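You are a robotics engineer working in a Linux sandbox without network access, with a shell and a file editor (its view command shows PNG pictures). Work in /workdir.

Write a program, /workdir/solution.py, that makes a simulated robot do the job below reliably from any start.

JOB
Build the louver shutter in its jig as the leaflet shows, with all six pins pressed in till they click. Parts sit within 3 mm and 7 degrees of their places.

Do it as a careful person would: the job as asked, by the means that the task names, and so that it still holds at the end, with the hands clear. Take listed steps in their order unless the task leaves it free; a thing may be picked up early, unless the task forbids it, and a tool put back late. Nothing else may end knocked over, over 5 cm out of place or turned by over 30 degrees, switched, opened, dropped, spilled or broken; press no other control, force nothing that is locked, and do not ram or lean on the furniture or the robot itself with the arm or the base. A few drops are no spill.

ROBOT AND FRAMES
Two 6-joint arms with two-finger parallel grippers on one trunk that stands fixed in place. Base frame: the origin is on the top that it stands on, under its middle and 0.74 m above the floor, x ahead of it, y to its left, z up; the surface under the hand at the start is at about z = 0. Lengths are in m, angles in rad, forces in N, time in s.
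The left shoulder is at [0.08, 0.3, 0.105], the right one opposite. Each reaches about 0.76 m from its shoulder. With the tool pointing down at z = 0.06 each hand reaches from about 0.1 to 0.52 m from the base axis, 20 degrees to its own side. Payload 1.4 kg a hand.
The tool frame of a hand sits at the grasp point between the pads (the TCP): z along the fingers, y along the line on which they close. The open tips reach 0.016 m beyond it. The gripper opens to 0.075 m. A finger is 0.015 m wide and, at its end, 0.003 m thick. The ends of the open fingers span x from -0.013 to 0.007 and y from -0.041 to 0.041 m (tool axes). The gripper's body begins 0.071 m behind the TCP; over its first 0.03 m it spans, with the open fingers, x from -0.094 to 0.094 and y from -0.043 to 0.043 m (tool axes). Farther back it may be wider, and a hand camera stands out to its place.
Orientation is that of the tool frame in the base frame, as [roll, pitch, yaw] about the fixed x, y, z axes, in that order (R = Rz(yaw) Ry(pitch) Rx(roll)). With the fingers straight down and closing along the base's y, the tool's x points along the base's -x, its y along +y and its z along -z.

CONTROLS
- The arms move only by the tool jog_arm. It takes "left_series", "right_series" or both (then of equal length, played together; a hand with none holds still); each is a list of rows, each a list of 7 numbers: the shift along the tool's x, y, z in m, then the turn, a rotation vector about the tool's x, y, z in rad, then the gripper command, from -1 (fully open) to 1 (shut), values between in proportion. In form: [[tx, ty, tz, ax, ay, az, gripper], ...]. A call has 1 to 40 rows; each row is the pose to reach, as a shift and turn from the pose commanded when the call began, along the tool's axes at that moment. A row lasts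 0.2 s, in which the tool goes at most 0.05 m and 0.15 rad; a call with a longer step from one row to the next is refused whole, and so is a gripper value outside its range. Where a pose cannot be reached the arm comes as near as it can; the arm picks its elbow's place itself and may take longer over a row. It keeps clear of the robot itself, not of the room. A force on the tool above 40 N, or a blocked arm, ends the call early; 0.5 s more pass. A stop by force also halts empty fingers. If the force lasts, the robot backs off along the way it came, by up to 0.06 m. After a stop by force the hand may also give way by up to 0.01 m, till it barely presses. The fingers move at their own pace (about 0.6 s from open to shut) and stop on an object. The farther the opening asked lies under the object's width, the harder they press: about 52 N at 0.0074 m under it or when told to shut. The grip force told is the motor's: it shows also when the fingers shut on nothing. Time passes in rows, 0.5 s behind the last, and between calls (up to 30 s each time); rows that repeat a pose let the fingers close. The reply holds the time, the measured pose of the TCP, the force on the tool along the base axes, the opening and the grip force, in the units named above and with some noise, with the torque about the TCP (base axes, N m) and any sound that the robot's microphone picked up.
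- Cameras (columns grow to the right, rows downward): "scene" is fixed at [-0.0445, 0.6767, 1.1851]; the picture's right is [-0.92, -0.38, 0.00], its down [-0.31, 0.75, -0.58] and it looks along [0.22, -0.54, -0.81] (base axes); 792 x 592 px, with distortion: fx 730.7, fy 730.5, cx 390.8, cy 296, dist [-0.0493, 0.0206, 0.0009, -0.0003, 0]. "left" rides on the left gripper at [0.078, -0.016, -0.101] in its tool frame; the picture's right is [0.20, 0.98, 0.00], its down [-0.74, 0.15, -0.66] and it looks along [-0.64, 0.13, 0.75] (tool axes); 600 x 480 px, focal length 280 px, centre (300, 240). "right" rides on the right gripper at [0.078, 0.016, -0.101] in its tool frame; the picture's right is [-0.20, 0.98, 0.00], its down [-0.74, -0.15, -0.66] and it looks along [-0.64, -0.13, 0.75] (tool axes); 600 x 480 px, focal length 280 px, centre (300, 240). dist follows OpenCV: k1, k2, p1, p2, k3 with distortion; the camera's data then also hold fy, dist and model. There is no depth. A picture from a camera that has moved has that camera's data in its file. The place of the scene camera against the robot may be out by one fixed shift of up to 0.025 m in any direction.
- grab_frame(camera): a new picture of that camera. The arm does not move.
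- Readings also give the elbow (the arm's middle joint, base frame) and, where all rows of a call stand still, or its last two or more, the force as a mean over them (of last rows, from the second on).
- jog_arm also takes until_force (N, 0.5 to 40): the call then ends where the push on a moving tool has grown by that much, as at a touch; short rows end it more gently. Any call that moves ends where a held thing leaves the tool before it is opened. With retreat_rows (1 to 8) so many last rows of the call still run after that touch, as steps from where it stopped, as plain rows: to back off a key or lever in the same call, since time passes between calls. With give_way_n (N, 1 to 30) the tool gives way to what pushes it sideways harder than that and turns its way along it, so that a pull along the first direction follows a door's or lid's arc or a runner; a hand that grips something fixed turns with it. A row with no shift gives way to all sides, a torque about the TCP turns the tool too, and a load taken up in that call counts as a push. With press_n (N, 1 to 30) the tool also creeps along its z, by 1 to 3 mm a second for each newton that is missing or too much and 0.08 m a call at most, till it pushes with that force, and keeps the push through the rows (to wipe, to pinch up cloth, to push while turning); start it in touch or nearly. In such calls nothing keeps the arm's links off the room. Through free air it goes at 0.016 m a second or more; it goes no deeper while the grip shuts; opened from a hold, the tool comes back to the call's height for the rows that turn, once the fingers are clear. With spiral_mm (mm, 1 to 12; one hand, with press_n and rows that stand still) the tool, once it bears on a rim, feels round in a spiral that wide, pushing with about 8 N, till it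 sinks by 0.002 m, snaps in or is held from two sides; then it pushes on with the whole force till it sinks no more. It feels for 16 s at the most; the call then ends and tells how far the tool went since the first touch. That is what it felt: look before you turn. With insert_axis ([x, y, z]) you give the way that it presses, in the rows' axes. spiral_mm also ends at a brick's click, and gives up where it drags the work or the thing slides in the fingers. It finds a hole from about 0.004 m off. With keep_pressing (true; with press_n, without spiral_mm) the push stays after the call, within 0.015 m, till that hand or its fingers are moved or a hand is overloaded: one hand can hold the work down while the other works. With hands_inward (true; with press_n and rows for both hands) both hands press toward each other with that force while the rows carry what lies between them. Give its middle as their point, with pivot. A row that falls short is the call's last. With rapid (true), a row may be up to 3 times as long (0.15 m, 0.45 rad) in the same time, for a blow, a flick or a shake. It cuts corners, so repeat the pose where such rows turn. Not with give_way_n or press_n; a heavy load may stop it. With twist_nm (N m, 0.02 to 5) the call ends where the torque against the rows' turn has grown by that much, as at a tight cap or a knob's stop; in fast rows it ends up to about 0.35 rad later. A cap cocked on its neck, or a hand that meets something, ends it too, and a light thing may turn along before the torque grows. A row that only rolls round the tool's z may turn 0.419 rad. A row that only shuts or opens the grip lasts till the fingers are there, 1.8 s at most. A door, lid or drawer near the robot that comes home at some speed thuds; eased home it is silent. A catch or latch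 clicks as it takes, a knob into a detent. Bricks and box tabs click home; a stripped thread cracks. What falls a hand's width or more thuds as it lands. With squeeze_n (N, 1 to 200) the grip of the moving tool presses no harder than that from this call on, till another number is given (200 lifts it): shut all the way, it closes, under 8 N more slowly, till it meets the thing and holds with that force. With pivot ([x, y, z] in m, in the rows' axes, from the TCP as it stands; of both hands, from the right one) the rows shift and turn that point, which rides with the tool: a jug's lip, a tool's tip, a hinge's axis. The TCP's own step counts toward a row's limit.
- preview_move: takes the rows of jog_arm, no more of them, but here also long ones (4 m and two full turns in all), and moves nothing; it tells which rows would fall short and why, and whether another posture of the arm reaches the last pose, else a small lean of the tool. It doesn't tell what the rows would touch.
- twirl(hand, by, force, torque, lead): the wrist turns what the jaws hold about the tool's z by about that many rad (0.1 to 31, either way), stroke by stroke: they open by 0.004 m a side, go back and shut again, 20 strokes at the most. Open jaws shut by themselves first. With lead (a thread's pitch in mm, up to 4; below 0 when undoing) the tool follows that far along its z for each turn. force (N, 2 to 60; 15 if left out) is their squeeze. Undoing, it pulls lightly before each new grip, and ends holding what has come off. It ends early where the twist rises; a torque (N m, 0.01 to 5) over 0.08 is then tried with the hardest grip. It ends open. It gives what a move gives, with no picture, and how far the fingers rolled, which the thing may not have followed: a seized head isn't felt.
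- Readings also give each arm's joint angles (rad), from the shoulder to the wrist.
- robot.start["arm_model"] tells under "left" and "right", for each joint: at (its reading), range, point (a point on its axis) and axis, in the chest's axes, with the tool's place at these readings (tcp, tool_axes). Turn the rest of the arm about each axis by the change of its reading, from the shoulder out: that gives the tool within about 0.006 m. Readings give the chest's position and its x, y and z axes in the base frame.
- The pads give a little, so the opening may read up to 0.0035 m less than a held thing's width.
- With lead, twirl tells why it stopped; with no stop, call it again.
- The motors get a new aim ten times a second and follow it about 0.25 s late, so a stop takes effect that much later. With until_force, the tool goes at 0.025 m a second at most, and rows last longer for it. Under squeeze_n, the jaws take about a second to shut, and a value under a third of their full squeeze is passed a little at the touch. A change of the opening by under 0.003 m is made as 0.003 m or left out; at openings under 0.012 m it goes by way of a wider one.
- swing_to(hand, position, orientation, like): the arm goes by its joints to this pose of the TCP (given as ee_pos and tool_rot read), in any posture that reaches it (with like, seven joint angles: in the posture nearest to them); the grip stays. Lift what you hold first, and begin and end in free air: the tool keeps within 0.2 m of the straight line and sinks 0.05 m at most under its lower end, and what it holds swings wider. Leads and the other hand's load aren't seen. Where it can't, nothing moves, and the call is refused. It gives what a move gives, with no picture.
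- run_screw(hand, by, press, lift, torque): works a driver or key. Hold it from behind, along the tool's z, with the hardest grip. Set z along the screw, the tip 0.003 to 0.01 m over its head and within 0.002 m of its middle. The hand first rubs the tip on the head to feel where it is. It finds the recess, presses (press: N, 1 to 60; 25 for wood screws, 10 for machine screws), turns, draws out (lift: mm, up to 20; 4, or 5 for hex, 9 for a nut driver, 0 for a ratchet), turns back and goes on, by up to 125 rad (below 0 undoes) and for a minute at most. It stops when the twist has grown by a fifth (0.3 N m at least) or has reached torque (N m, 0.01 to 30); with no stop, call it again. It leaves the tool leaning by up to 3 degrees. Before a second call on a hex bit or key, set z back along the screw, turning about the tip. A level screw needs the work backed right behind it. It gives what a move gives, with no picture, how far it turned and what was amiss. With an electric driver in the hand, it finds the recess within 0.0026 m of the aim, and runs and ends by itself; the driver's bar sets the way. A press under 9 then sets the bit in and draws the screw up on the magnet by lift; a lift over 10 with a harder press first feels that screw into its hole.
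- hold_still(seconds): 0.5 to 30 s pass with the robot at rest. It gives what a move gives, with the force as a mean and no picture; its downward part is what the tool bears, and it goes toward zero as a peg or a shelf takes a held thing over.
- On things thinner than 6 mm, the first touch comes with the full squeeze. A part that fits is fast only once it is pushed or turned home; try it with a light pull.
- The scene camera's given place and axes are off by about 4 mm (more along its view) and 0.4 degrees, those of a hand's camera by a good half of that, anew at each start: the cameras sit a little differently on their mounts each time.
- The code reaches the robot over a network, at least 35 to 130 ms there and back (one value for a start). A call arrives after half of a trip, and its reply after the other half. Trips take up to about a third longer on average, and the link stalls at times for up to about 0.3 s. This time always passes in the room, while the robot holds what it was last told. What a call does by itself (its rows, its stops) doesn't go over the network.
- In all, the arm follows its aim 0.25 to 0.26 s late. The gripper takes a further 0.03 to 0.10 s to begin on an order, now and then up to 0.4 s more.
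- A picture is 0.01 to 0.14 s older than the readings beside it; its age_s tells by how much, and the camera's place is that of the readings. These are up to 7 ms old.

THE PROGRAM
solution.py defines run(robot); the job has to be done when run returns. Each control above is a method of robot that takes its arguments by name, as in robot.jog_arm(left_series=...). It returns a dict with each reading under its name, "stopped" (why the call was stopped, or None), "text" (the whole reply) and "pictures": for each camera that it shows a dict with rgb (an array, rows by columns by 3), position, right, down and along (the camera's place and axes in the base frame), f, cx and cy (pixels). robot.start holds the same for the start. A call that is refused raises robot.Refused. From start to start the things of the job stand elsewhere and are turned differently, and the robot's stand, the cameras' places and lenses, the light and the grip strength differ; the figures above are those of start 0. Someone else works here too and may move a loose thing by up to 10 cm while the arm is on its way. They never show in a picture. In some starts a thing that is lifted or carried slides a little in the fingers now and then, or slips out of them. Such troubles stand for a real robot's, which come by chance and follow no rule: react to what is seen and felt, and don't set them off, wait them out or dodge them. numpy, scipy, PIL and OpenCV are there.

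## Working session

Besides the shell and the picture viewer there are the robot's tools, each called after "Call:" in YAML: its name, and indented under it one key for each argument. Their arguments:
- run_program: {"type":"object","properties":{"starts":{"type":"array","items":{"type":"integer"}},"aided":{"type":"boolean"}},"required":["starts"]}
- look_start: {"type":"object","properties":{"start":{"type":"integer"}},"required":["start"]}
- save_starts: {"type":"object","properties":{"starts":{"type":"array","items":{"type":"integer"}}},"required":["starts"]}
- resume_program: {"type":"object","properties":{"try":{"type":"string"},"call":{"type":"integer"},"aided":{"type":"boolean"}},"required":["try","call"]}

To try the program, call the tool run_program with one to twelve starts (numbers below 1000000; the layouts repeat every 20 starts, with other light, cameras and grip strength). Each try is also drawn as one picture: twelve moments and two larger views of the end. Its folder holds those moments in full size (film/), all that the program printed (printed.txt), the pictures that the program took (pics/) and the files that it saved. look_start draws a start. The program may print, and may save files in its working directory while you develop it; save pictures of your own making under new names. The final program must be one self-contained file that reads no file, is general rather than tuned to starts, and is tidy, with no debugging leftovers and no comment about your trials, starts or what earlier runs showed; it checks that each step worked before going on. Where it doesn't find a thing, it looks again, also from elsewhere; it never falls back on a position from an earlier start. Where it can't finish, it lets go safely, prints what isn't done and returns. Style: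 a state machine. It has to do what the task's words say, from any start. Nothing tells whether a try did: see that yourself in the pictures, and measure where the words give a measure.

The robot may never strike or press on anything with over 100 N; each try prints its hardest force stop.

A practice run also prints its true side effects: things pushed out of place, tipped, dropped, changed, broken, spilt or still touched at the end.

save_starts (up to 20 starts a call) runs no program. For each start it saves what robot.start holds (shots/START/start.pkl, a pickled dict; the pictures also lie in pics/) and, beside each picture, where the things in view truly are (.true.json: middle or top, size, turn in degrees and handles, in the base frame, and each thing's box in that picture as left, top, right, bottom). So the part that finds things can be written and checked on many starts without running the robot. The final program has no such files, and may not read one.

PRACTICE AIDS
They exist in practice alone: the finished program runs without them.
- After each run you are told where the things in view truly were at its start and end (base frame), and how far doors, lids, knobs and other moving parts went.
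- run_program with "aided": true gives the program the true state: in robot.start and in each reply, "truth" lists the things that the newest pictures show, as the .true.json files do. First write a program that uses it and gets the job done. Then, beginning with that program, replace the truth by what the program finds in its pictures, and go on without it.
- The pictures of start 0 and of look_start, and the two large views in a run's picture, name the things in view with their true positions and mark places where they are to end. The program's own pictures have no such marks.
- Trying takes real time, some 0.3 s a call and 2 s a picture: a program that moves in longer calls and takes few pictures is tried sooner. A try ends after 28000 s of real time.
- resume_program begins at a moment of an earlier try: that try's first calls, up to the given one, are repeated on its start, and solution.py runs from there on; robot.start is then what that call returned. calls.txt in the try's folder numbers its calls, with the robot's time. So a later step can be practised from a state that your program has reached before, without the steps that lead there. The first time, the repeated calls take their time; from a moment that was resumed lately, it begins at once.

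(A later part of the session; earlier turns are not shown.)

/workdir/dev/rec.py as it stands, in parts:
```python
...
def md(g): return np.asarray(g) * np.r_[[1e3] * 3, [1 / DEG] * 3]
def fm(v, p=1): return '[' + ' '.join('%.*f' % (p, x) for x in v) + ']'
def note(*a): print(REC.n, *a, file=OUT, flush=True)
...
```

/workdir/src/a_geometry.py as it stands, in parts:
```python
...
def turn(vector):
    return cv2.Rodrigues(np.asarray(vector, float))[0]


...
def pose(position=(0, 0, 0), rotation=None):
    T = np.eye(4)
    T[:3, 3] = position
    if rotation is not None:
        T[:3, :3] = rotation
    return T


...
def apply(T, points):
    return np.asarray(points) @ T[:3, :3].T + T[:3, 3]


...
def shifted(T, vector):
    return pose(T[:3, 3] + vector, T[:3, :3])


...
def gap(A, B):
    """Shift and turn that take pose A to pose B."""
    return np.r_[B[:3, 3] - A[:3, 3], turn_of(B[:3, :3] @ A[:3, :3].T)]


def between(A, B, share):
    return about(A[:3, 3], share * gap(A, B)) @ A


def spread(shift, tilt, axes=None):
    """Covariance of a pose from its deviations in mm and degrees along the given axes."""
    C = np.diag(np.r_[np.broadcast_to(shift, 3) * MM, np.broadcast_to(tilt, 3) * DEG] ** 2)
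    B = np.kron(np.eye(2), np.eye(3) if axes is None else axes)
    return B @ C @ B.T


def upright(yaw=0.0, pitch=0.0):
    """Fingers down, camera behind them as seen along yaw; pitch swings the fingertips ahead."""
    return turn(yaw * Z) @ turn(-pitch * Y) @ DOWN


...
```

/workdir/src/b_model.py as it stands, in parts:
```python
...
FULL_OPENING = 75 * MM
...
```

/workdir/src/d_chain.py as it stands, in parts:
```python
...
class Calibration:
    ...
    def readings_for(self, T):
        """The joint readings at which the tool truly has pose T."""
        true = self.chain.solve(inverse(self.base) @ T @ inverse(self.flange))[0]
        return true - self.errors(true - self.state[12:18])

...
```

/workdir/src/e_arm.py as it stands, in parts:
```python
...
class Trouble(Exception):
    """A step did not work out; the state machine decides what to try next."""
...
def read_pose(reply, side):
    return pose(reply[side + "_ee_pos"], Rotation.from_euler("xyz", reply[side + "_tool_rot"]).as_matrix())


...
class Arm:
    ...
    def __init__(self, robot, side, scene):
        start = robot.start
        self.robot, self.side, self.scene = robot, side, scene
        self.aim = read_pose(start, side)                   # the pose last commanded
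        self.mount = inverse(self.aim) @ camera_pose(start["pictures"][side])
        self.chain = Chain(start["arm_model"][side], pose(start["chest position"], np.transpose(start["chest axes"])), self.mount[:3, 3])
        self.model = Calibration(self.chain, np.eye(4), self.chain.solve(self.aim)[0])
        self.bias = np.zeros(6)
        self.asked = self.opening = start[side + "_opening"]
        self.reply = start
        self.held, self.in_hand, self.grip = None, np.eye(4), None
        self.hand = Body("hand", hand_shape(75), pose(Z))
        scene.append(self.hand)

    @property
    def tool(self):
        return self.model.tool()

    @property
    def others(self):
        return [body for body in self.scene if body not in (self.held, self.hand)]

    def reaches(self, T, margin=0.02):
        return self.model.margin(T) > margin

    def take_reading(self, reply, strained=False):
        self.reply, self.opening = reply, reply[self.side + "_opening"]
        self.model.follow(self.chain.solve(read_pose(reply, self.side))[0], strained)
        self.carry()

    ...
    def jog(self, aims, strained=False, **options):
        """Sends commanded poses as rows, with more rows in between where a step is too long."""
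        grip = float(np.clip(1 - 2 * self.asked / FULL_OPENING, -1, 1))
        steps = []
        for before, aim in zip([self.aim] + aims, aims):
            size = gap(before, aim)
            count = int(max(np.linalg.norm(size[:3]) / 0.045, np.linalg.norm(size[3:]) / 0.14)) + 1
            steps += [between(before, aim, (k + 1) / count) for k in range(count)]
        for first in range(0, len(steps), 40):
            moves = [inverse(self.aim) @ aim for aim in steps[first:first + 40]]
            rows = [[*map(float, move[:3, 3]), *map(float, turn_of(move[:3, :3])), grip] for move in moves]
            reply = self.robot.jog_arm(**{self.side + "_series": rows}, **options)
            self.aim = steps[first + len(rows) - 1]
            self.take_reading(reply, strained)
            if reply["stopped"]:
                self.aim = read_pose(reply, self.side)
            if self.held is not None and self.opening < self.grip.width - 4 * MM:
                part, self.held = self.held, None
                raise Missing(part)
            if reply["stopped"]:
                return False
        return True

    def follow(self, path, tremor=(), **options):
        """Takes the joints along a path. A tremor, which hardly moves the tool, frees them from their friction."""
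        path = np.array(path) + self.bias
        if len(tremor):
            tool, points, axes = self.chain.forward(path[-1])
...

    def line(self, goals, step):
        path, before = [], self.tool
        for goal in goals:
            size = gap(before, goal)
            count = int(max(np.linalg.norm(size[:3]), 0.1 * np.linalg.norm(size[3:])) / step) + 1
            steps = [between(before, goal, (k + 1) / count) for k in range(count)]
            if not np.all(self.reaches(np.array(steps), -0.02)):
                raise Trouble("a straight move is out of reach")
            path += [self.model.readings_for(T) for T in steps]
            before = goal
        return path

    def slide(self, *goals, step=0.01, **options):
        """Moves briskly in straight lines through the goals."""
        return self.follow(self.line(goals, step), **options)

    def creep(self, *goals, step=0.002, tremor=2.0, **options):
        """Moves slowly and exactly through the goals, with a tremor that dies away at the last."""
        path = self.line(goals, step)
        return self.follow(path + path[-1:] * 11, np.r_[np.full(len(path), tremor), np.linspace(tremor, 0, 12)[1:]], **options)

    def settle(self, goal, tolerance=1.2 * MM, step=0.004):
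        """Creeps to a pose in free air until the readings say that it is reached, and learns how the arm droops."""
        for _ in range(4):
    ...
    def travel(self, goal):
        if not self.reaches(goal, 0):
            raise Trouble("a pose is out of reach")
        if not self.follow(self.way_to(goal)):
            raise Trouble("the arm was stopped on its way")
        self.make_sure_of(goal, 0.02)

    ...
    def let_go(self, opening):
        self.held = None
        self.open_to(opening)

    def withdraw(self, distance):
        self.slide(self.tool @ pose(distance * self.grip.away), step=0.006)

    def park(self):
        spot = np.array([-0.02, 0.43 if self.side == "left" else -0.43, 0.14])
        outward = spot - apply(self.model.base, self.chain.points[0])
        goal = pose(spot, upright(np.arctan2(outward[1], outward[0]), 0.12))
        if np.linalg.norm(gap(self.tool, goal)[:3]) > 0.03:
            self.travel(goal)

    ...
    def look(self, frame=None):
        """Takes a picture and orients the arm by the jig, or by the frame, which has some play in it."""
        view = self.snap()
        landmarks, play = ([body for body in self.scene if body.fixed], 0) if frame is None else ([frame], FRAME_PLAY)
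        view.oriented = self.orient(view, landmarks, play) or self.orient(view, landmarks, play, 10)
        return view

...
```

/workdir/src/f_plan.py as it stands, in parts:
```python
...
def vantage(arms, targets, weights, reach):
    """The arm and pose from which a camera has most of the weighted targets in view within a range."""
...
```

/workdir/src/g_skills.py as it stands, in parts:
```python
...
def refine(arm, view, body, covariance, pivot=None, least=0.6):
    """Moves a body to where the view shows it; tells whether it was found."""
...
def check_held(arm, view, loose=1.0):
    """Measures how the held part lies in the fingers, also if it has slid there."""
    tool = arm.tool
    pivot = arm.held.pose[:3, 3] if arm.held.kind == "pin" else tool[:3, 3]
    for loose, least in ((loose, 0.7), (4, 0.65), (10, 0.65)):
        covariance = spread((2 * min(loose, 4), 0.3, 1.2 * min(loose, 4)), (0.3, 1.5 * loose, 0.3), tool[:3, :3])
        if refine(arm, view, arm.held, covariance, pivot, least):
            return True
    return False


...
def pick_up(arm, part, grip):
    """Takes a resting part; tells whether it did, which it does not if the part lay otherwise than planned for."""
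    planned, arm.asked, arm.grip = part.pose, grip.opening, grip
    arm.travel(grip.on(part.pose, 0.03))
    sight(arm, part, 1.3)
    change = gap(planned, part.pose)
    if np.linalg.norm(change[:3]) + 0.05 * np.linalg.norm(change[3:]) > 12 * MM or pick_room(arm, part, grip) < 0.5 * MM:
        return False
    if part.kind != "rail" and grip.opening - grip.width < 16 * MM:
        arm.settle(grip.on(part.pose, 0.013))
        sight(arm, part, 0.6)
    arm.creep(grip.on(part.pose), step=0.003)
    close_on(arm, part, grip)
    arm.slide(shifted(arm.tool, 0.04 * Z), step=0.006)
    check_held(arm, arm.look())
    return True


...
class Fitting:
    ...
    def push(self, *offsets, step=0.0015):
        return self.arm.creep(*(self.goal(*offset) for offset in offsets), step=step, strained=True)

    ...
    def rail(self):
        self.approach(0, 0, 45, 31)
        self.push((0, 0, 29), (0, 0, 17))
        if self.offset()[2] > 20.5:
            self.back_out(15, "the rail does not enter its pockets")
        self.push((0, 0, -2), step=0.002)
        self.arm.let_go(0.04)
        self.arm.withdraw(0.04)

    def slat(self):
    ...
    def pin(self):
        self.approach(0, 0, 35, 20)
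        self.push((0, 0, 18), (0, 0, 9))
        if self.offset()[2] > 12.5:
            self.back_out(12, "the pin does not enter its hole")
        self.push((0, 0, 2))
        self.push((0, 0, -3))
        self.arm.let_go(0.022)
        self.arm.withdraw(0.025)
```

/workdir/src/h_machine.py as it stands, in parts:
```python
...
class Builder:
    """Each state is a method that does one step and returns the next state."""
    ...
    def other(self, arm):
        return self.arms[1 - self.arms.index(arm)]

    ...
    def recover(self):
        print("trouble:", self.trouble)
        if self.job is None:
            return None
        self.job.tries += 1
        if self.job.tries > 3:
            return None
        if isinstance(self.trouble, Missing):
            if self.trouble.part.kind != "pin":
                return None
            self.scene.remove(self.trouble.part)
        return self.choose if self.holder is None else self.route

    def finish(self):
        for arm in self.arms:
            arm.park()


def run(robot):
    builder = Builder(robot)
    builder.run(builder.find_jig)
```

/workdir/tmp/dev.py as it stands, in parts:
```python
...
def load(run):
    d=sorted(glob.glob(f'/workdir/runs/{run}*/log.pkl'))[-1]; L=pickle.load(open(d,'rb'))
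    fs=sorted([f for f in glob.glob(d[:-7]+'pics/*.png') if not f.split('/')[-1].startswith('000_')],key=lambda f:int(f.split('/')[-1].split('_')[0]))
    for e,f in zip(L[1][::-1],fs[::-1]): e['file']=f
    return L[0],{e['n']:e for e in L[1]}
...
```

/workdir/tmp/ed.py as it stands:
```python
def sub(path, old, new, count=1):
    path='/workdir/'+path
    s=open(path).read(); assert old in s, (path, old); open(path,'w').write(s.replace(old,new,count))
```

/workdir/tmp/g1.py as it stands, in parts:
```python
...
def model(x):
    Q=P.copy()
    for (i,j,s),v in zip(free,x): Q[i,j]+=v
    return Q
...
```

```bash
cd /workdir && cat dev/t_pins.py dev/t_press.py build.sh tmp/mkres.py tmp/ed.py tmp/fake.py; echo ------; cat tmp/dev.py | cut -c1-260
```

```text
def tweak(b): b.jobs = [j for j in b.jobs if j.kind in ('strip', 'pin')][:5]
def pin(self):
    a = self.arm
    self.approach(0, 0, 35, 20)
    self.push((0, 0, 18), (0, 0, 9))
    if self.offset()[2] > 12.5: self.back_out(12, "the pin does not enter its hole")
    self.push((0, 0, 4))
    axis = [float(v) for v in -a.in_hand[:3, 2]]
    for n in (15, 22, 30):
        a.jog([a.aim] * 12, True, press_n=n, insert_axis=axis); note('PRESS', n, fm(self.offset()), fm(a.reply[a.side + '_wrist_force']), a.opening)
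        a.aim = read_pose(a.reply, a.side)
        if 'click' in a.reply['text']: break
    a.let_go(0.022); a.withdraw(0.025)
Fitting.pin = pin
def tweak(b): b.jobs = [j for j in b.jobs if j.kind in ('strip', 'pin')][:4] + ([Job('pin', PIN_SEATS[3], 'far right')] if RESUME and b.job else [])
#!/bin/bash
# build.sh [dev files...] : concatenates the modules (and dev files) into solution.py
cd /workdir; cat src/[a-y]_*.py "$@" > solution.py; python -c "import ast;ast.parse(open('solution.py').read())" && wc -l solution.py
# mkres.py run call : writes dev/resume.py
import sys,glob,pickle,base64,zlib,numpy as np
L=pickle.load(open(sorted(glob.glob(f'/workdir/runs/{sys.argv[1]}*/log.pkl'))[-1],'rb'))
if len(sys.argv)<3: print([(n,s['state'],s['job']) for n,s in L[2].items()]); sys.exit()
n=int(sys.argv[2]); st=dict(L[3]); st['pictures']={k:dict(v,rgb=np.zeros((480,600,3),np.uint8)) for k,v in st['pictures'].items()}
blob=base64.b64encode(zlib.compress(pickle.dumps(dict(n=n,save=L[2][n],start=st)))).decode()
open('/workdir/dev/resume.py','w').write("import base64, zlib\nRESUME = pickle.loads(zlib.decompress(base64.b64decode('%s')))\n"%blob); print(L[2][n]['state'],len(blob))
def sub(path, old, new, count=1):
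    path='/workdir/'+path
    s=open(path).read(); assert old in s, (path, old); open(path,'w').write(s.replace(old,new,count))
# kinematic stand-in for the robot, to catch programming errors before a real try
import sys,pickle,numpy as np
ns={}; exec(compile(open('/workdir/solution.py').read(),'solution.py','exec'),ns); globals().update({k:v for k,v in ns.items() if not k.startswith('__')})
class Fake:
    class Refused(Exception): pass
    def __init__(s,n):
        s.start=pickle.load(open(f'/workdir/shots/{n}/start.pkl','rb')); s.r=dict(s.start)
    def jog_arm(s,**kw):
        for h in ('left','right'):
            if h+'_series' in kw:
                row=kw[h+'_series'][-1]; T=read_pose(s.r,h)@pose(row[:3],turn(row[3:6]))
                s.r=dict(s.r); s.r[h+'_ee_pos']=T[:3,3]; s.r[h+'_tool_rot']=Rotation.from_matrix(T[:3,:3]).as_euler('xyz'); s.r[h+'_opening']=0.0375*(1-row[6])
        s.r=dict(s.r,text='',stopped=None); return s.r
    def grab_frame(s,camera):
        p=dict(s.start['pictures'][camera]); p['rgb']=p['rgb']*0+100; return {'pictures':{camera:p}}
ns['run'](Fake(int(sys.argv[1])))
------
import sys,glob,pickle,time
sys.path[:0]=['/workdir/src','/workdir/tmp']
for f in sorted(glob.glob('/workdir/src/[a-y]_*.py')): exec(compile(open(f).read(),f,'exec'))
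np.set_printoptions(precision=3,suppress=True,linewidth=200)
def draw(view,lines,sc=2):
    im=cv2.resize(view.rgb[:,:,::-1].astype(np.uint8),None,fx=sc,fy=sc,interpolation=cv2.INTER_CUBIC)
    e=cv2.resize(cv2.morphologyEx(view.hidden.astype(np.uint8),cv2.MORPH_GRADIENT,np.ones((2,2))),None,fx=sc,fy=sc); im[e>0]=(0,200,200)
    for m in lines:
        if m.line is None: continue
        for p,w in zip(m.line.pixels,m.weight):
            cv2.circle(im,tuple(int(v) for v in ((p+.5)*sc-.5)*8),8,(0,255,0) if w>0.15 else (0,0,255),-1,cv2.LINE_AA,3)
    return im[::-1,::-1].copy()
def tile(ims,cols,out):
    ims=list(ims)
    while len(ims)%cols: ims.append(np.zeros_like(ims[0]))
    cv2.imwrite(out,np.vstack([np.hstack(ims[i:i+cols]) for i in range(0,len(ims),cols)]))
SHAPES=dict(pin=PIN,hand=hand_shape(15),wall=WALL,jig=jig_shape(),frame=frame_shape(),leaflet=LEAFLET,rail=RAIL,slat=SLAT,strip=STRIP)
def load(run):
    d=sorted(glob.glob(f'/workdir/runs/{run}*/log.pkl'))[-1]; L=pickle.load(open(d,'rb'))
    fs=sorted([f for f in glob.glob(d[:-7]+'pics/*.png') if not f.split('/')[-1].startswith('000_')],key=lambda f:int(f.split('/')[-1].split('_')[0]))
    for e,f in zip(L[1][::-1],fs[::-1]): e['file']=f
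    return L[0],{e['n']:e for e in L[1]}
def mkview(e):
    rgb=cv2.imread(e['file'])[:,:,::-1]
    v=View(dict(rgb=rgb,f=e['f'],cx=300.,cy=240.),e['mount']); v.hidden=hand_mask(v,e['opening']); v.camera=e['camera'].copy()
    return v,[Body(k,SHAPES[k],p,f) for k,p,f in e['scene'] if k!='hand' or np.linalg.norm(p[:3,3]-e['tool'][:3,3])>1e-4]
def overlay(e,sc=1.5,kinds=None):
    v,S=mkview(e); B=[b for b in S if b.shape is not None and len(b.shape.edges) and (kinds is None or b.kind in kinds)]
    w=copy(v); w.hidden=v.hidden&False; line=outline_of(v,B,[b for b in S if b.shape is not None]); st,off=edge_peaks(v,line,1)
    im=draw(v,[Match(line=line,weight=st.max(1))],sc); [cv2.circle(im,tuple(int(x) for x in ((v.size-1-p+.5)*sc-.5)*8),6,(255,0,255),-1,cv2.LINE_AA,3) for b in S if b.kind=='pin' and w.shows(v.project(b.pose[:3,3])) for p in silhouette_of(w,b,[]).pixels]; cv2.
def md(g): return np.asarray(g) * np.r_[[1e3] * 3, [1 / DEG] * 3]
```

```bash
cd /workdir && grep -v "orient ok\|CHOOSE\|ROUTE" runs/017_start6/log.txt | cut -c1-170 | head -90; ls shots | head -30; cat tmp/q1.py | head -30
```

```text
101 FIT t=0 cpu=0 pin 1 
103       pin held FAILED 28 0.62 [1.0 -0.1 0.2 -0.0 -0.1 0.0]
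103       pin held FAILED 27 0.60 [0.8 -0.0 0.4 -0.0 -2.8 0.0]
103       pin held ok 34 0.79 [0.3 0.0 0.8 -0.0 -6.1 0.0]
104    l settle<approach<pin<fit miss [-0.8 -0.0 -0.2 -0.0 -0.1 -0.1] F [0.4 1.3 -2.2] 0.0135
105       pin held ok 32 0.74 [-0.1 -0.1 -0.1 -0.0 0.0 -0.0]
106    l push<pin<fit miss [0.2 -0.4 0.2 0.0 0.1 -0.2] F [0.6 -0.2 -0.3] 0.0135
107    l push<pin<fit miss [-0.2 -0.1 2.4 -0.1 -0.2 0.1] F [1.4 -1.7 9.5] 0.0135
108 PRESS 15 [-0.2 -0.4 4.6] [-0.1 -0.3 13.4] 0.0135
109    TEXT ['heard: snap']
109 PRESS 22 [-0.9 0.3 -0.3] [0.7 -0.3 22.5] 0.0135
110 PRESS 30 [-2.6 1.4 -2.1] [0.4 -2.0 28.5] 0.0133
112 CHECK t=245 cpu=1 pin 1 
113       pin at [-84.3 170.9 50.4] ok 40 0.91 [1.6 -1.0 4.7 0.1 0.0 0.0]
113   OFF pin 1 [-1.0 0.4 2.7 0.3 0.3 0.1]
113 FETCH t=245 cpu=1 pin 2 
113   plan right shank 0.22 [137.8 -488.1 7.3] [-0.07 -0.14 -0.99]
116       pin at [138.2 -488.0 7.3] ok 56 0.95 [0.4 0.1 0.0 0.9 -0.5 -1.0]
117    r settle<pick_up<fetch miss [0.1 -0.7 0.3 -0.1 -0.0 0.1] F [-3.5 2.1 -0.8] 0.0145
118       pin at [138.3 -488.0 7.3] ok 49 0.82 [0.1 0.0 0.0 1.2 -0.6 -0.0]
119    r pick_up<fetch miss [-1.4 -0.1 -1.7 -0.1 0.3 -0.3] F [1.5 -1.4 1.8] 0.0145
122       pin held ok 53 0.95 [-0.1 0.1 -0.6 0.0 0.1 0.0]
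122 HAND_OVER t=267 cpu=2 pin 2 
122   plan end 0.09 [55.9 -68.0 108.1] [0.81 -0.16 -0.57]
124       pin held ok 47 0.89 [0.2 0.1 -0.0 0.0 0.1 0.0]
126       pin at [57.8 -68.9 107.2] ok 38 0.97 [1.2 -0.6 -0.3 -0.0 -0.0 -0.0]
127    l settle<hand_over<hand_over<r miss [2.2 -0.3 -4.6 0.3 -0.6 0.1] F [0.9 -3.6 0.2] 0.0223
128    l settle<hand_over<hand_over<r miss [0.7 -2.1 -3.8 -0.2 -0.4 -0.2] F [-0.1 -0.8 -1.3] 0.0223
129    l settle<hand_over<hand_over<r miss [0.6 -2.4 -3.4 -0.4 -0.3 -0.2] F [-0.6 -3.0 1.1] 0.0223
130    l settle<hand_over<hand_over<r miss [1.2 -1.1 -3.1 -0.5 -0.1 -0.1] F [-0.5 2.3 -1.1] 0.0223
131       pin at [58.2 -67.6 107.1] ok 43 0.96 [1.4 -0.3 0.2 -0.1 -0.1 0.0]
132    l hand_over<hand_over miss [1.0 -2.4 -0.8 -0.6 -0.5 0.0] F [-1.3 3.5 -1.2] 0.0223
137 FIT t=309 cpu=3 pin 2 
139       pin held ok 31 0.78 [-0.6 -0.0 -0.1 -0.0 -0.2 0.0]
140    l settle<approach<pin<fit miss [2.7 -1.5 -1.2 -0.1 -0.8 0.0] F [-2.4 0.3 -1.5] 0.0133
141    l settle<approach<pin<fit miss [2.1 -1.7 -1.8 -0.1 -0.6 -0.0] F [-1.1 0.5 -2.7] 0.0133
142    l settle<approach<pin<fit miss [2.8 -1.5 -0.7 -0.1 -0.8 -0.1] F [-1.7 0.5 -1.7] 0.0133
143    l settle<approach<pin<fit miss [2.4 -0.8 -1.8 0.0 -0.5 -0.1] F [0.1 -0.9 0.0] 0.0133
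144       pin held ok 29 0.71 [0.1 -0.0 -0.0 -0.0 -0.0 0.0]
145    l push<pin<fit miss [2.7 -1.3 5.8 -0.5 -1.2 -0.0] F [-2.2 0.6 16.1] 0.0133
146 RECOVER t=334 cpu=3 pin 2 the pin does not enter its hole
146 FIT t=334 cpu=3 pin 2 
148       pin held ok 34 0.85 [-0.2 0.0 0.1 -0.0 -0.3 0.0]
149    l settle<approach<pin<fit miss [2.0 -0.3 -0.6 -0.0 -0.6 0.0] F [1.1 0.4 -0.7] 0.0133
150    l settle<approach<pin<fit miss [3.5 -0.0 -0.7 -0.1 -0.7 0.1] F [-1.9 0.7 -1.5] 0.0133
151    l settle<approach<pin<fit miss [1.0 -1.4 -0.2 -0.1 -0.5 -0.1] F [1.7 -0.3 1.7] 0.0133
152    l settle<approach<pin<fit miss [2.5 0.2 0.2 -0.0 -0.6 0.2] F [2.2 -0.6 1.3] 0.0133
153       pin held ok 29 0.71 [0.1 -0.0 0.0 -0.0 -0.1 0.0]
154    l push<pin<fit miss [-1.0 -1.4 1.2 -0.1 0.1 -0.1] F [-0.1 1.9 2.2] 0.0133
155    l push<pin<fit miss [-1.2 -1.2 2.4 -0.1 -0.0 -0.1] F [-2.3 0.3 5.6] 0.0133
156    TEXT ['heard: snap']
156 PRESS 15 [-1.3 -1.3 0.2] [-0.7 0.5 15.3] 0.0133
157 PRESS 22 [-1.5 -1.2 -0.7] [-1.3 1.4 22.2] 0.0133
158 PRESS 30 [-4.0 -1.0 -5.7] [-0.1 0.0 30.1] 0.0132
160 CHECK t=370 cpu=4 pin 2 
161       pin at [82.2 170.1 42.0] FAILED 17 0.57 [0.7 0.5 2.7 -0.1 0.0 -0.0]
161   OFF pin 2 [-4.0 -1.0 -5.7 0.1 0.1 -0.2]
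161 FETCH t=370 cpu=4 far right 
161   plan right shank -0.00 [227.1 -412.5 19.4] [-0.00 -0.02 -1.00]
164       pin at [226.8 -412.9 19.6] ok 53 0.90 [-0.3 -0.4 0.1 -2.1 0.3 1.6]
165    r settle<pick_up<fetch miss [1.4 0.3 0.8 0.3 -0.2 -0.2] F [-5.3 0.0 -1.0] 0.0145
166    r settle<pick_up<fetch miss [-0.8 0.2 -0.7 0.1 0.0 -0.1] F [2.0 -0.5 0.7] 0.0145
167       pin at [226.7 -412.9 19.7] ok 60 0.94 [-0.1 0.0 0.1 -0.8 0.1 -0.3]
168    r pick_up<fetch miss [-1.2 0.6 -1.3 0.1 0.2 0.4] F [5.8 1.0 2.3] 0.0145
171       pin held ok 44 0.88 [-0.4 -0.2 -1.2 -0.0 0.7 -0.0]
171 HAND_OVER t=394 cpu=5 far right 
171   plan end 0.37 [25.1 -135.5 98.3] [0.65 -0.60 -0.47]
173       pin held ok 50 0.88 [0.1 0.2 -0.1 0.0 0.1 0.0]
175       pin at [24.8 -137.0 96.9] ok 33 0.79 [0.8 -0.2 -1.3 -0.1 -0.1 0.0]
176    l settle<hand_over<hand_over<r miss [6.5 -0.9 -6.1 -0.1 -0.5 0.5] F [0.5 1.3 0.3] 0.0222
176 RECOVER t=412 cpu=5 far right the arm falls short
176 HAND_OVER t=412 cpu=5 far right 
176   plan end 0.37 [20.4 -82.1 114.7] [0.72 -0.23 -0.65]
179       pin held ok 50 0.88 [0.1 0.1 -0.2 0.0 0.1 0.0]
181       pin at [20.9 -82.5 113.8] ok 38 0.95 [-0.2 0.2 -2.3 -0.1 -0.1 0.0]
182    l settle<hand_over<hand_over<r miss [6.6 2.4 -5.1 -0.0 -0.5 0.7] F [-0.6 1.4 0.7] 0.0222
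182 RECOVER t=436 cpu=6 far right the arm falls short
182 HAND_OVER t=436 cpu=6 far right 
182   plan end 0.37 [82.1 -45.5 105.3] [0.66 -0.45 -0.60]
185       pin held ok 47 0.94 [0.2 -0.1 -0.1 0.0 0.1 0.0]
187       pin at [81.9 -45.6 107.1] FAILED 23 0.55 [-0.3 -0.4 -0.3 0.1 -0.0 -0.0]
188    l settle<hand_over<hand_over<r miss [4.6 1.0 -4.9 -0.2 -0.2 0.5] F [-2.4 1.1 -2.0] 0.0222
189    l settle<hand_over<hand_over<r miss [4.5 -0.0 -2.0 -0.5 -0.7 0.4] F [-1.8 1.1 -1.6] 0.0222
190    l settle<hand_over<hand_over<r miss [5.5 0.1 -1.3 -0.5 -0.7 0.4] F [0.0 0.4 -0.2] 0.0222
191    l settle<hand_over<hand_over<r miss [4.6 -1.6 -0.6 -0.5 -0.8 0.2] F [-0.2 0.5 -1.5] 0.0222
192       pin at [81.9 -45.6 107.1] FAILED 10 0.20 [6.2 -3.7 3.8 -0.0 -0.0 0.0]
193 RECOVER t=469 cpu=7 far right the left camera does not show the pin in the other hand
193 HAND_OVER t=469 cpu=7 far right 
193   plan end 0.37 [50.2 -118.8 98.4] [0.69 -0.51 -0.51]
196       pin held ok 47 0.94 [0.0 0.0 -0.1 0.0 0.1 0.0]
0
1
10
11
12
13
14
15
16
17
18
19
2
3
4
5
6
7
8
9
from dev import *
class R: pass
def setup(n):
    r=R(); r.start=pickle.load(open(f'../shots/{n}/start.pkl','rb')); S=kit(); arms=[Arm(r,h,S) for h in ('left','right')]
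    y0={0:-.055,7:-.005,6:.095}.get(n,.045)
    for a in arms: a.model=Calibration(a.chain,pose((-0.284,-y0,0)),a.model.q); a.carry()
    return r,S,arms
if __name__=='__main__':
  for n in (0,6):
    r,S,arms=setup(n)
    jobs=[('rail',RAIL_SEAT)]+[('slat',s) for s in SLAT_SEATS]+[('strip',s) for s in STRIP_SEATS]+[('pin',s) for s in PIN_SEATS]
    for kind,seat in jobs:
        if kind=='pin' and not any(b.kind=='pin' for b in S):
            rg=np.random.default_rng(n)
            for p in [(.015,-.223),(.084,-.218),(-.056,-.48),(.2,-.415),(.255,-.35),(.1,-.33)]: S.append(Body('pin',PIN,lying(np.r_[p,support(np.array([p]),S)[0]+.0075],rg.uniform(0,6.3))))
        parts=[b for b in S if b.kind==kind and not b.fitted]; t=time.time()
        if kind!='pin': parts=parts[:1]
        part,arm,grip=plan_pick(arms,parts,seat); T=grip.on(part.pose)
        out='%s %s %s c%.2f at %s z%s room %.1f (%.1fs)'%(kind,arm.side,grip.spot,grip.cost,(T[:3,3]*1e3).round(),T[:3,2].round(2),pick_room(arm,part,grip)*1e3,time.time()-t)
        for _ in range(4):
            arm.held,arm.in_hand,arm.grip=part,inverse(grip.pose),grip
            c,H=berth(arm,part,seat,arm.in_hand,grip.width)
            if H is not None: out+=' | fit %.2f short %.0f'%(c,shortfall(arm,part,seat,H,grip.width)*1e3); arm.held=None; break
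            other=arms[1-arms.index(arm)]; t=time.time(); plan=plan_pass(arm,other,seat)
            if plan is None: out+=' NO PASS'; arm.held=None; break
            g,P=plan; out+='\n     -> %s %s c%.2f at %s zg%s zt%s room %.1f ease %.2f %.2f (%.1fs)'%(other.side,g.spot,g.cost,(P[:3,3]*1e3).round(),grip.on(P)[:3,2].round(1),g.on(P)[:3,2].round(1),room_between_hands(arm,g)*1e3,arm.model.ease(grip.on(P)),other.model.ease(g.on(P)),time.time()-t)
            arm.held=None; arm,grip=other,g
        part.pose=seat; part.fitted=True; print(out)
```

```bash
cd /workdir/tmp && export OMP_NUM_THREADS=1 && python -c "
import pickle
L=pickle.load(open('../runs/017_start6/log.pkl','rb'))
for e in L[0]:
    if e[0]=='call' and e[1] in (109,):
        print({k:v for k,v in e[4].items() if k not in ('truth',)})
import cv2; print(cv2.__version__, hasattr(cv2,'createLineSegmentDetector'))
"; grep -h "TEXT" ../runs/01*/log.txt | cut -d' ' -f2- | sort | uniq -c | sort -rn | cut -c1-250 | head -20; grep -l swing_to ../dev/*.py
```

```text
{'stopped': None, 'text': "t: 238.6\nleft_ee_pos: [0.1994, 0.2642, 0.0657]\nleft_tool_rot: [-3.105, 0.061, 2.241]\nleft_wrist_force: [0.7, -0.3, 22.5]\nleft_mean force: [1.45, -0.71, 19.02]\nleft_wrist_torque: [-0.19, -0.05, -0.06]\nleft_opening: 0.0135\nleft_grasp_force: 58.6\nleft_joint angles: [0.342, -0.372, 0.0, 2.353, 1.127, 1.508, -0.56]\nleft_elbow: [-0.0109, 0.3251, 0.3508]\nright_ee_pos: [0.259, -0.4165, 0.1393]\nright_tool_rot: [-3.131, 0.194, 2.606]\nright_wrist_force: [0.1, 1.3, 0.0]\nright_mean force: [-0.04, 0.43, -0.59]\nright_wrist_torque: [0.04, -0.02, -0.02]\nright_opening: 0.0145\nright_grasp_force: 0.1\nright_joint angles: [-0.524, -0.168, 0.0, 1.906, 1.21, 1.583, 0.012]\nright_elbow: [0.0391, -0.2882, 0.3651]\nleft joints allow a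 turn about the tool's z of: [1.571, -0.175]\nchest position: [-0.0, 0.0, 0.1052]\nchest axes: [[1.0, 0.0, 0.0001], [0.0, 1.0, 0.0002], [-0.0001, -0.0002, 1.0]]\nheard: snap", 't': 238.6, 'left_ee_pos': [0.1994, 0.2642, 0.0657], 'left_tool_rot': [-3.105, 0.061, 2.241], 'left_wrist_force': [0.7, -0.3, 22.5], 'left_mean force': [1.45, -0.71, 19.02], 'left_wrist_torque': [-0.19, -0.05, -0.06], 'left_opening': 0.0135, 'left_grasp_force': 58.6, 'left_joint angles': [0.342, -0.372, 0.0, 2.353, 1.127, 1.508, -0.56], 'left_elbow': [-0.0109, 0.3251, 0.3508], 'right_ee_pos': [0.259, -0.4165, 0.1393], 'right_tool_rot': [-3.131, 0.194, 2.606], 'right_wrist_force': [0.1, 1.3, 0.0], 'right_mean force': [-0.04, 0.43, -0.59], 'right_wrist_torque': [0.04, -0.02, -0.02], 'right_opening': 0.0145, 'right_grasp_force': 0.1, 'right_joint angles': [-0.524, -0.168, 0.0, 1.906, 1.21, 1.583, 0.012], 'right_elbow': [0.0391, -0.2882, 0.3651], "left joints allow a turn about the tool's z of": [1.571, -0.175], 'chest position': [-0.0, 0.0, 0.1052], 'chest axes': [[1.0, 0.0, 0.0001], [0.0, 1.0, 0.0002], [-0.0001, -0.0002, 1.0]], 'heard': 'snap'}
4.12.0 True
      2    TEXT ['heard: snap']
      1    TEXT ['stopped in row 7 (left hand): the held thing left the tool; the commanded pose is now the measured one']
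      1    TEXT ['stopped in row 5 (right hand): the held thing left the tool; the commanded pose is now the measured one']
```

```bash
cd /workdir/tmp && export OMP_NUM_THREADS=1 && python -c "
import pickle,glob
seen=set()
for f in sorted(glob.glob('../runs/01[2-7]*/log.pkl')):
    L=pickle.load(open(f,'rb'))
    for e in L[0]:
        if e[0]=='call' and len(e)>4 and isinstance(e[4],dict):
            for l in e[4].get('text','').split('\n'):
                if l and not l.startswith(('t:','left_','right_','chest','left joints','right joints')) and l[:60] not in seen: seen.add(l[:60]); print(f[8:19],e[1],l, [k for k in e[4] if not k.startswith(('left','right','chest'))])
"; cat ../runs/015_start3/log.txt | grep -v "orient ok\|CHOOSE\|ROUTE" | cut -c1-150 | head -30; ls ../runs/015_start3
```

```text
012_start0/ 5 stopped in row 4 (left hand): the held thing left the tool; the commanded pose is now the measured one ['stopped', 'text', 't', 'stopped in row 4 (left hand)']
015_start0/ 52 stopped in row 5 (right hand): the held thing left the tool; the commanded pose is now the measured one ['stopped', 'text', 't', 'stopped in row 5 (right hand)']
015_start10 34 stopped in row 7 (left hand): the held thing left the tool; the commanded pose is now the measured one ['stopped', 'text', 't', 'stopped in row 7 (left hand)']
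015_start3/ 101 left hand out of reach, approached as far as the arm can: row 10 (row 10: the arm would meet the robot's body; short by 0.003 m and 0.017 rad) ['stopped', 'text', 't']
017_start6/ 109 heard: snap ['stopped', 'text', 't', 'heard']
0 FIND_JIG t=0 cpu=0  
0 CALIBRATE t=0 cpu=3  
26 FETCH t=44 cpu=4 strip 1 
26   plan left sides 0.72 [147.0 0.0 27.4] [-0.00 -0.39 -0.92]
28       strip at [147.1 0.6 27.8] ok 116 0.94 [0.1 0.6 0.4 -0.0 -0.3 -0.1]
29    l settle<pick_up<fetch miss [0.5 -0.4 1.3 -0.1 -0.2 0.0] F [-3.6 2.4 -1.7] 0.0459
30    l settle<pick_up<fetch miss [-0.3 0.6 -1.0 0.1 0.2 -0.0] F [-2.2 1.9 -1.7] 0.0459
31    l settle<pick_up<fetch miss [0.9 -0.5 0.1 -0.0 -0.1 -0.0] F [-3.4 1.9 -1.1] 0.0459
32       strip at [147.4 0.8 27.7] ok 121 0.98 [0.3 0.2 -0.1 0.0 -0.0 -0.0]
33    l pick_up<fetch miss [-0.7 0.2 -0.4 0.1 0.1 -0.0] F [-3.8 1.2 -1.7] 0.0459
36       strip held ok 92 0.99 [0.2 -0.0 -0.3 -0.0 0.0 -0.0]
36 FIT t=68 cpu=4 strip 1 
38       strip held ok 90 0.97 [-0.0 -0.0 -0.0 0.0 -0.0 -0.0]
39    l settle<approach<strip<fit<ru miss [-1.2 1.7 -0.7 0.3 0.1 0.1] F [1.5 -2.7 0.7] 0.0311
40    l settle<approach<strip<fit<ru miss [-0.7 0.6 -0.6 0.3 0.1 -0.1] F [-0.9 2.3 -1.3] 0.0311
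41    l settle<approach<strip<fit<ru miss [-0.3 0.9 -0.5 0.1 0.1 0.0] F [2.5 -2.9 0.6] 0.0311
42       strip held ok 92 0.98 [-0.0 0.0 -0.0 -0.0 -0.0 0.0]
43    l push<strip<fit miss [0.3 0.1 0.5 -0.1 0.2 0.2] F [-2.8 5.0 5.8] 0.0311
45 CHECK t=90 cpu=4 strip 1 
46       strip at [-83.8 0.1 44.8] ok 120 0.98 [-1.6 -0.1 1.1 0.1 -0.1 -0.2]
46   OFF strip 1 [0.0 -0.1 0.6 0.1 0.0 0.0]
46 FETCH t=90 cpu=4 strip 2 
46   plan left sides 1.00 [211.0 0.0 27.4] [-0.00 -0.48 -0.88]
48       strip at [209.9 0.4 27.0] ok 95 0.81 [-1.1 0.4 -0.4 0.0 0.2 -0.2]
49    l settle<pick_up<fetch miss [1.4 -0.3 3.0 -0.1 -0.4 0.1] F [-7.0 1.9 -0.9] 0.0462
50    l settle<pick_up<fetch miss [1.1 -0.5 -0.9 -0.2 -0.1 -0.0] F [-1.8 0.9 -0.1] 0.0462
51    l settle<pick_up<fetch miss [-1.4 0.9 -1.2 0.1 0.4 -0.1] F [1.0 -1.1 0.6] 0.0462
52    l settle<pick_up<fetch miss [2.1 -0.6 2.8 -0.3 -0.5 0.0] F [-6.6 2.1 -2.3] 0.0462
53       strip at [210.3 -0.0 26.7] ok 115 1.00 [0.4 -0.4 -0.4 -0.1 0.1 0.0]
54    l pick_up<fetch miss [-0.9 -0.0 -2.5 0.2 0.3 -0.0] F [6.0 -3.2 -0.3] 0.0462
calls.txt
film
film.png
log.pkl
log.txt
pics
printed.txt
solution.py
```

```bash
cd /workdir && cat > dev/t_swing.py <<'EOF'
def calibrate(self):
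    a, b = self.arms
    def raw(x): return read_pose(x.reply, x.side)
    for arm in (a, b): arm.slide(shifted(arm.tool, 0.03 * Z))
    for pitch in (0, 0.4):
        P = shifted(a.tool, 0.0 * Z) @ pose(rotation=turn(pitch * Y))
        a.travel(P)
        for k in range(3): a.creep(P, tremor=2.4); note('before', fm(md(gap(a.aim, raw(a)))))
        a.jog([a.aim] * 4, press_n=5); note('pressed', fm(md(gap(a.aim, raw(a)))))
        t = REC.t
        r = REC.swing_to(hand='left', position=[float(x) for x in a.aim[:3, 3]], orientation=[float(x) for x in Rotation.from_matrix(a.aim[:3, :3]).as_euler('xyz')], like=a.reply['left_joint angles'])
        a.take_reading(r); note('swung', fm(md(gap(a.aim, raw(a)))), REC.t - t)
        for k in range(3): a.creep(P, tremor=2.4); note('after', fm(md(gap(a.aim, raw(a)))))
        t = REC.t
        r = REC.swing_to(hand='left', position=[float(x) for x in a.aim[:3, 3]], orientation=[float(x) for x in Rotation.from_matrix(a.aim[:3, :3]).as_euler('xyz')], like=a.reply['left_joint angles'])
        a.take_reading(r); note('swung on the spot', fm(md(gap(a.aim, raw(a)))), REC.t - t)
        for k in range(3): a.creep(P, tremor=2.4); note('after', fm(md(gap(a.aim, raw(a)))))
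    # does a stop of one hand move the other's command?
    Q = b.tool
    for k in range(2): b.creep(Q, tremor=2.4); note('other before', fm(md(gap(b.aim, raw(b)))))
    ok = a.jog([shifted(a.aim, 0.01 * k * Z) for k in range(1, 5)], until_force=0.5); note('stop', ok)
    for k in range(2): b.creep(Q, tremor=2.4); note('other after', fm(md(gap(b.aim, raw(b)))))
Builder.calibrate = calibrate
EOF
./build.sh dev/rec.py dev/t_swing.py
```

```text
1793 solution.py
```

Call:
run_program:
  starts: [1]

```text
start 1: the program ran to its end; ended at 0 s after 0 calls; force stops 0; side effects: none; picture: runs/018_start1/film.png
truly, at the start (base frame, m): louver slat middle [0.284, 0.295, 0.028], turned -90.0 degrees; louver slat middle [0.284, 0.335, 0.028], turned -90.0 degrees; louver slat middle [0.284, 0.375, 0.028], turned -90.0 degrees; louver slat middle [0.284, 0.415, 0.028], turned -90.0 degrees; louver slat middle [0.284, 0.455, 0.028], turned -90.0 degrees; louver slat middle [0.284, -0.205, 0.028], turned -90.0 degrees; louver slat middle [0.284, -0.245, 0.028], turned -90.0 degrees; louver slat middle [0.284, -0.285, 0.028], turned -90.0 degrees; louver slat middle [0.284, -0.325, 0.028], turned -90.0 degrees; louver slat middle [0.284, -0.365, 0.028], turned -90.0 degrees; middle rail middle [0.446, 0.365, 0.035], turned 0.0 degrees; cover strip middle [0.431, 0.045, 0.028], turned -90.0 degrees; cover strip middle [0.495, 0.045, 0.028], turned -90.0 degrees; strip pin middle [0.319, -0.436, 0.007], turned -118.0 degrees; strip pin middle [0.497, -0.185, 0.02], turned 172.0 degrees; strip pin middle [0.516, -0.378, 0.02], turned -124.0 degrees
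truly, at the end (base frame, m): louver slat middle [0.284, 0.295, 0.028], turned -90.0 degrees; louver slat middle [0.284, 0.335, 0.028], turned -90.0 degrees; louver slat middle [0.284, 0.375, 0.028], turned -90.0 degrees; louver slat middle [0.284, 0.415, 0.028], turned -90.0 degrees; louver slat middle [0.284, 0.455, 0.028], turned -90.0 degrees; louver slat middle [0.284, -0.205, 0.028], turned -90.0 degrees; louver slat middle [0.284, -0.245, 0.028], turned -90.0 degrees; louver slat middle [0.284, -0.285, 0.028], turned -90.0 degrees; louver slat middle [0.284, -0.325, 0.028], turned -90.0 degrees; louver slat middle [0.284, -0.365, 0.028], turned -90.0 degrees; middle rail middle [0.446, 0.365, 0.035], turned 0.0 degrees; cover strip middle [0.431, 0.045, 0.028], turned -90.0 degrees; cover strip middle [0.495, 0.045, 0.028], turned -90.0 degrees; strip pin middle [0.319, -0.436, 0.007], turned -118.0 degrees; strip pin middle [0.497, -0.185, 0.02], turned 172.0 degrees; strip pin middle [0.516, -0.378, 0.02], turned -124.0 degrees
trouble: a straight move is out of reach
```

```bash
cd /workdir && python - <<'EOF'
s=open('dev/t_swing.py').read()
s=s.replace("for arm in (a, b): arm.slide(shifted(arm.tool, 0.03 * Z))","for arm in (a, b): arm.park()")
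s=s.replace("P = shifted(a.tool, 0.0 * Z) @ pose(rotation=turn(pitch * Y))","P = pose((0, 0.25, 0.12), upright(0, pitch))")
open('dev/t_swing.py','w').write(s)
EOF
./build.sh dev/rec.py dev/t_swing.py
```

```text
1793 solution.py
```

Call:
run_program:
  starts: [1]

```text
start 1: the program ran to its end; ended at 85 s after 33 calls; force stops 0; side effects: none; picture: runs/019_start1/film.png
truly, at the start (base frame, m): louver slat middle [0.284, 0.295, 0.028], turned -90.0 degrees; louver slat middle [0.284, 0.335, 0.028], turned -90.0 degrees; louver slat middle [0.284, 0.375, 0.028], turned -90.0 degrees; louver slat middle [0.284, 0.415, 0.028], turned -90.0 degrees; louver slat middle [0.284, 0.455, 0.028], turned -90.0 degrees; louver slat middle [0.284, -0.205, 0.028], turned -90.0 degrees; louver slat middle [0.284, -0.245, 0.028], turned -90.0 degrees; louver slat middle [0.284, -0.285, 0.028], turned -90.0 degrees; louver slat middle [0.284, -0.325, 0.028], turned -90.0 degrees; louver slat middle [0.284, -0.365, 0.028], turned -90.0 degrees; middle rail middle [0.446, 0.365, 0.035], turned 0.0 degrees; cover strip middle [0.431, 0.045, 0.028], turned -90.0 degrees; cover strip middle [0.495, 0.045, 0.028], turned -90.0 degrees; strip pin middle [0.319, -0.436, 0.007], turned -118.0 degrees; strip pin middle [0.497, -0.185, 0.02], turned 172.0 degrees; strip pin middle [0.516, -0.378, 0.02], turned -124.0 degrees
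truly, at the end (base frame, m): louver slat middle [0.284, 0.295, 0.028], turned -90.0 degrees; louver slat middle [0.284, 0.335, 0.028], turned -90.0 degrees; louver slat middle [0.284, 0.375, 0.028], turned -90.0 degrees; louver slat middle [0.284, 0.415, 0.028], turned -90.0 degrees; louver slat middle [0.284, 0.455, 0.028], turned -90.0 degrees; louver slat middle [0.284, -0.205, 0.028], turned -90.0 degrees; louver slat middle [0.284, -0.245, 0.028], turned -90.0 degrees; louver slat middle [0.284, -0.285, 0.028], turned -90.0 degrees; louver slat middle [0.284, -0.325, 0.028], turned -90.0 degrees; louver slat middle [0.284, -0.365, 0.028], turned -90.0 degrees; middle rail middle [0.446, 0.365, 0.035], turned 0.0 degrees; cover strip middle [0.431, 0.045, 0.028], turned -90.0 degrees; cover strip middle [0.495, 0.045, 0.028], turned -90.0 degrees; strip pin middle [0.319, -0.436, 0.007], turned -118.0 degrees; strip pin middle [0.393, -0.396, 0.02], turned 139.0 degrees; strip pin middle [0.254, -0.42, 0.007], turned -75.0 degrees
```

```bash
cd /workdir && grep -v "miss" runs/019_start1/log.txt | cut -c1-200
```

```text
0 FIND_JIG t=0 cpu=0  
0 CALIBRATE t=0 cpu=3  
4 before [0.2 0.7 -0.1 -0.1 -0.0 -0.1]
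5 before [-1.0 -0.1 -0.4 -0.2 0.2 -0.2]
6 before [-0.1 -0.4 -0.4 -0.2 -0.0 -0.1]
7 pressed [-2.0 -0.4 -4.9 -0.2 0.4 -0.2]
8 swung [1.0 -0.2 -1.6 -0.2 -0.2 -0.1] 0.8000000000000007
9 after [0.3 0.5 -0.2 -0.2 -0.2 -0.1]
10 after [0.6 0.1 -0.2 -0.0 -0.0 -0.0]
11 after [-0.3 -0.4 0.5 -0.2 0.1 -0.1]
12 swung on the spot [-0.2 -0.4 0.5 -0.2 0.1 -0.1] 0.9000000000000021
13 after [0.2 0.2 0.0 -0.2 -0.0 0.0]
14 after [0.4 -0.2 -0.1 -0.2 -0.0 0.1]
15 after [-0.1 -0.0 0.3 -0.1 -0.1 -0.1]
17 before [-0.4 0.2 -0.5 0.2 0.2 -0.0]
18 before [0.1 -0.3 0.4 0.1 -0.3 -0.2]
19 before [0.1 0.4 0.1 0.2 -0.0 0.0]
20 pressed [0.2 0.6 -4.8 0.2 0.3 0.0]
21 swung [2.0 0.5 -0.9 0.2 -0.4 0.0] 0.8000000000000043
22 after [-0.1 0.2 -0.3 0.1 0.1 0.0]
23 after [0.2 0.2 -0.0 -0.0 0.1 -0.1]
24 after [0.6 0.4 -0.5 -0.1 0.1 0.1]
25 swung on the spot [0.5 -0.0 -0.3 0.0 -0.0 -0.0] 0.8000000000000043
26 after [0.1 -0.0 -0.6 -0.1 0.1 -0.1]
27 after [0.6 -0.0 -0.2 0.1 -0.1 -0.1]
28 after [-0.1 -0.6 -0.9 0.1 0.1 -0.4]
29 other before [-0.9 0.1 -0.5 0.3 0.1 0.0]
30 other before [0.7 0.1 0.1 0.1 0.1 0.3]
31    TEXT ["stopped in row 1 (left hand): the force on the tool changed by as much as was asked; the commanded pose now lies on the row's line, as far along as the tool got"]
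31 stop False
32 other after [0.5 0.0 -0.0 0.1 0.2 0.3]
33 other after [0.5 0.0 0.1 0.2 0.2 0.3]
```

```bash
cd /workdir/tmp && cp -r ../src src_ctx4 && python - <<'EOF'
from ed import sub
# sounds and re-anchoring
sub('src/e_arm.py', '''        self.reply = start
''', '''        self.reply, self.heard = start, ""
''')
sub('src/e_arm.py', '''        self.reply, self.opening = reply, reply[self.side + "_opening"]
''', '''        self.reply, self.opening = reply, reply[self.side + "_opening"]
        self.heard += str(reply.get("heard", ""))
''')
sub('src/e_arm.py', '''            if reply["stopped"]:
                return False
        return True
''', '''            if reply["stopped"]:
                return False
            if "out of reach" in reply["text"]:
                self.anchor()
                return first + 40 >= len(steps)
        return True

    def anchor(self):
        """Commands the pose that the tool has, so that it is known again what the rows count from."""
        self.aim = read_pose(self.reply, self.side)
        position, orientation, joints = (self.reply[self.side + name] for name in ("_ee_pos", "_tool_rot", "_joint angles"))
        self.take_reading(self.robot.swing_to(hand=self.side, position=position, orientation=orientation, like=joints))
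''')
sub('src/e_arm.py', '''    def line(self, goals, step):
        path, before = [], self.tool
        for goal in goals:
            size = gap(before, goal)
            count = int(max(np.linalg.norm(size[:3]), 0.1 * np.linalg.norm(size[3:])) / step) + 1
            steps = [between(before, goal, (k + 1) / count) for k in range(count)]
            if not np.all(self.reaches(np.array(steps), -0.02)):
                raise Trouble("a straight move is out of reach")
            path += [self.model.readings_for(T) for T in steps]
            before = goal
        return path

    def slide(self, *goals, step=0.01, **options):
        """Moves briskly in straight lines through the goals."""
        return self.follow(self.line(goals, step), **options)

    def creep(self, *goals, step=0.002, tremor=2.0, **options):
        """Moves slowly and exactly through the goals, with a tremor that dies away at the last."""
        path = self.line(goals, step)
''', '''    def line(self, goals, step):
        """The joints' path along straight lines as far as it is in reach, and whether all of it is."""
        steps = [self.tool]
        for goal in goals:
            before = steps[-1]
            size = gap(before, goal)
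            count = int(max(np.linalg.norm(size[:3]), 0.1 * np.linalg.norm(size[3:])) / step) + 1
            steps += [between(before, goal, (k + 1) / count) for k in range(count)]
        margin = self.model.margin(np.array(steps))
        reached = np.cumprod(margin[1:] > min(margin[0], 0) - 0.02).sum()
        return [self.model.readings_for(T) for T in steps[1:reached + 1]], reached == len(steps) - 1

    def slide(self, goal, step=0.006):
        """Moves briskly in a straight line toward the goal, as far as the arm reaches."""
        path = self.line([goal], step)[0]
        return bool(path) and self.follow(path)

    def creep(self, *goals, step=0.002, tremor=2.0, **options):
        """Moves slowly and exactly through the goals, with a tremor that dies away at the last."""
        path, whole = self.line(goals, step)
        if not whole:
            raise Trouble("a straight move is out of reach")
''')
sub('src/e_arm.py', 'self.slide(self.tool @ pose(distance * self.grip.away), step=0.006)', 'self.slide(self.tool @ pose(distance * self.grip.away))')
sub('src/e_arm.py', '''    def reaches(self, T, margin=0.02):''', '''    @property
    def force(self):
        return np.linalg.norm(self.reply[self.side + "_wrist_force"])

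    def reaches(self, T, margin=0.02):''')
sub('src/g_skills.py', '''    arm.slide(shifted(arm.tool, 0.04 * Z), step=0.006)
''', '''    arm.withdraw(0.04)
''')
sub('src/g_skills.py', '''        self.push((0, 0, 2))
        self.push((0, 0, -3))
        self.arm.let_go(0.022)
''', '''        self.arm.heard = ""
        for depth in range(1, -15, -3):
            if not self.push((0, 0, depth)) or "snap" in self.arm.heard or self.arm.force > 33:
                break
        self.arm.slide(self.goal(0, 0, 1))
        self.arm.let_go(0.022)
''')
sub('src/g_skills.py', '''    for loose, least in ((loose, 0.7), (4, 0.65), (10, 0.65)):
        covariance = spread((2 * min(loose, 4), 0.3, 1.2 * min(loose, 4)), (0.3, 1.5 * loose, 0.3), tool[:3, :3])
        if refine(arm, view, arm.held, covariance, pivot, least):
''', '''    for loose, least in ((loose, 0.7), (4, 0.7), (10, 0.7), (loose, 0.55)):
        covariance = spread((2 * min(loose, 4), 0.3, 1.2 * min(loose, 4)), (0.3, 1.5 * loose, 0.3), tool[:3, :3])
        if refine(arm, view, arm.held, covariance, pivot, least):
''')
sub('src/h_machine.py', '''        if isinstance(self.trouble, Missing):
            if self.trouble.part.kind != "pin":
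                return None
            self.scene.remove(self.trouble.part)
''', '''        if isinstance(self.trouble, Missing):
            part = self.trouble.part
            if part.kind != "pin":
                arm = min(self.arms, key=lambda a: np.linalg.norm(a.tool[:3, 3] - part.pose[:3, 3]))
                for k in range(3):
                    arm, tool = vantage(self.arms, apply(part.pose, part.shape.points) * (1, 1, 0) + 0.03 * Z, np.ones(len(part.shape.points)) + k, 0.3)
                    self.other(arm).park()
                    arm.asked = FULL_OPENING
                    arm.travel(tool)
                    arm.look()
                self.scene.remove(part)
                return self.choose if part.kind == "slat" else None
            self.scene.remove(part)
''')
EOF
cd /workdir && cat > dev/t_slats.py <<'EOF'
def tweak(b): b.jobs = [j for j in b.jobs if j.kind in ('rail', 'slat')]
EOF
./build.sh dev/rec.py dev/t_slats.py && cd tmp && OMP_NUM_THREADS=1 timeout 300 python fake.py 1 | tail; tail -5 log.txt
```

```text
1800 solution.py
trouble: a rail is not where it was
30    l recover orient FAILED 0 0.00 [0.0 0.0 0.0 0.0 0.0 0.0]
32    l recover orient FAILED 0 0.00 [0.0 0.0 0.0 0.0 0.0 0.0]
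32    l recover orient FAILED 0 0.00 [0.0 0.0 0.0 0.0 0.0 0.0]
34    l recover orient FAILED 0 0.00 [0.0 0.0 0.0 0.0 0.0 0.0]
34    l recover orient FAILED 0 0.00 [0.0 0.0 0.0 0.0 0.0 0.0]
```

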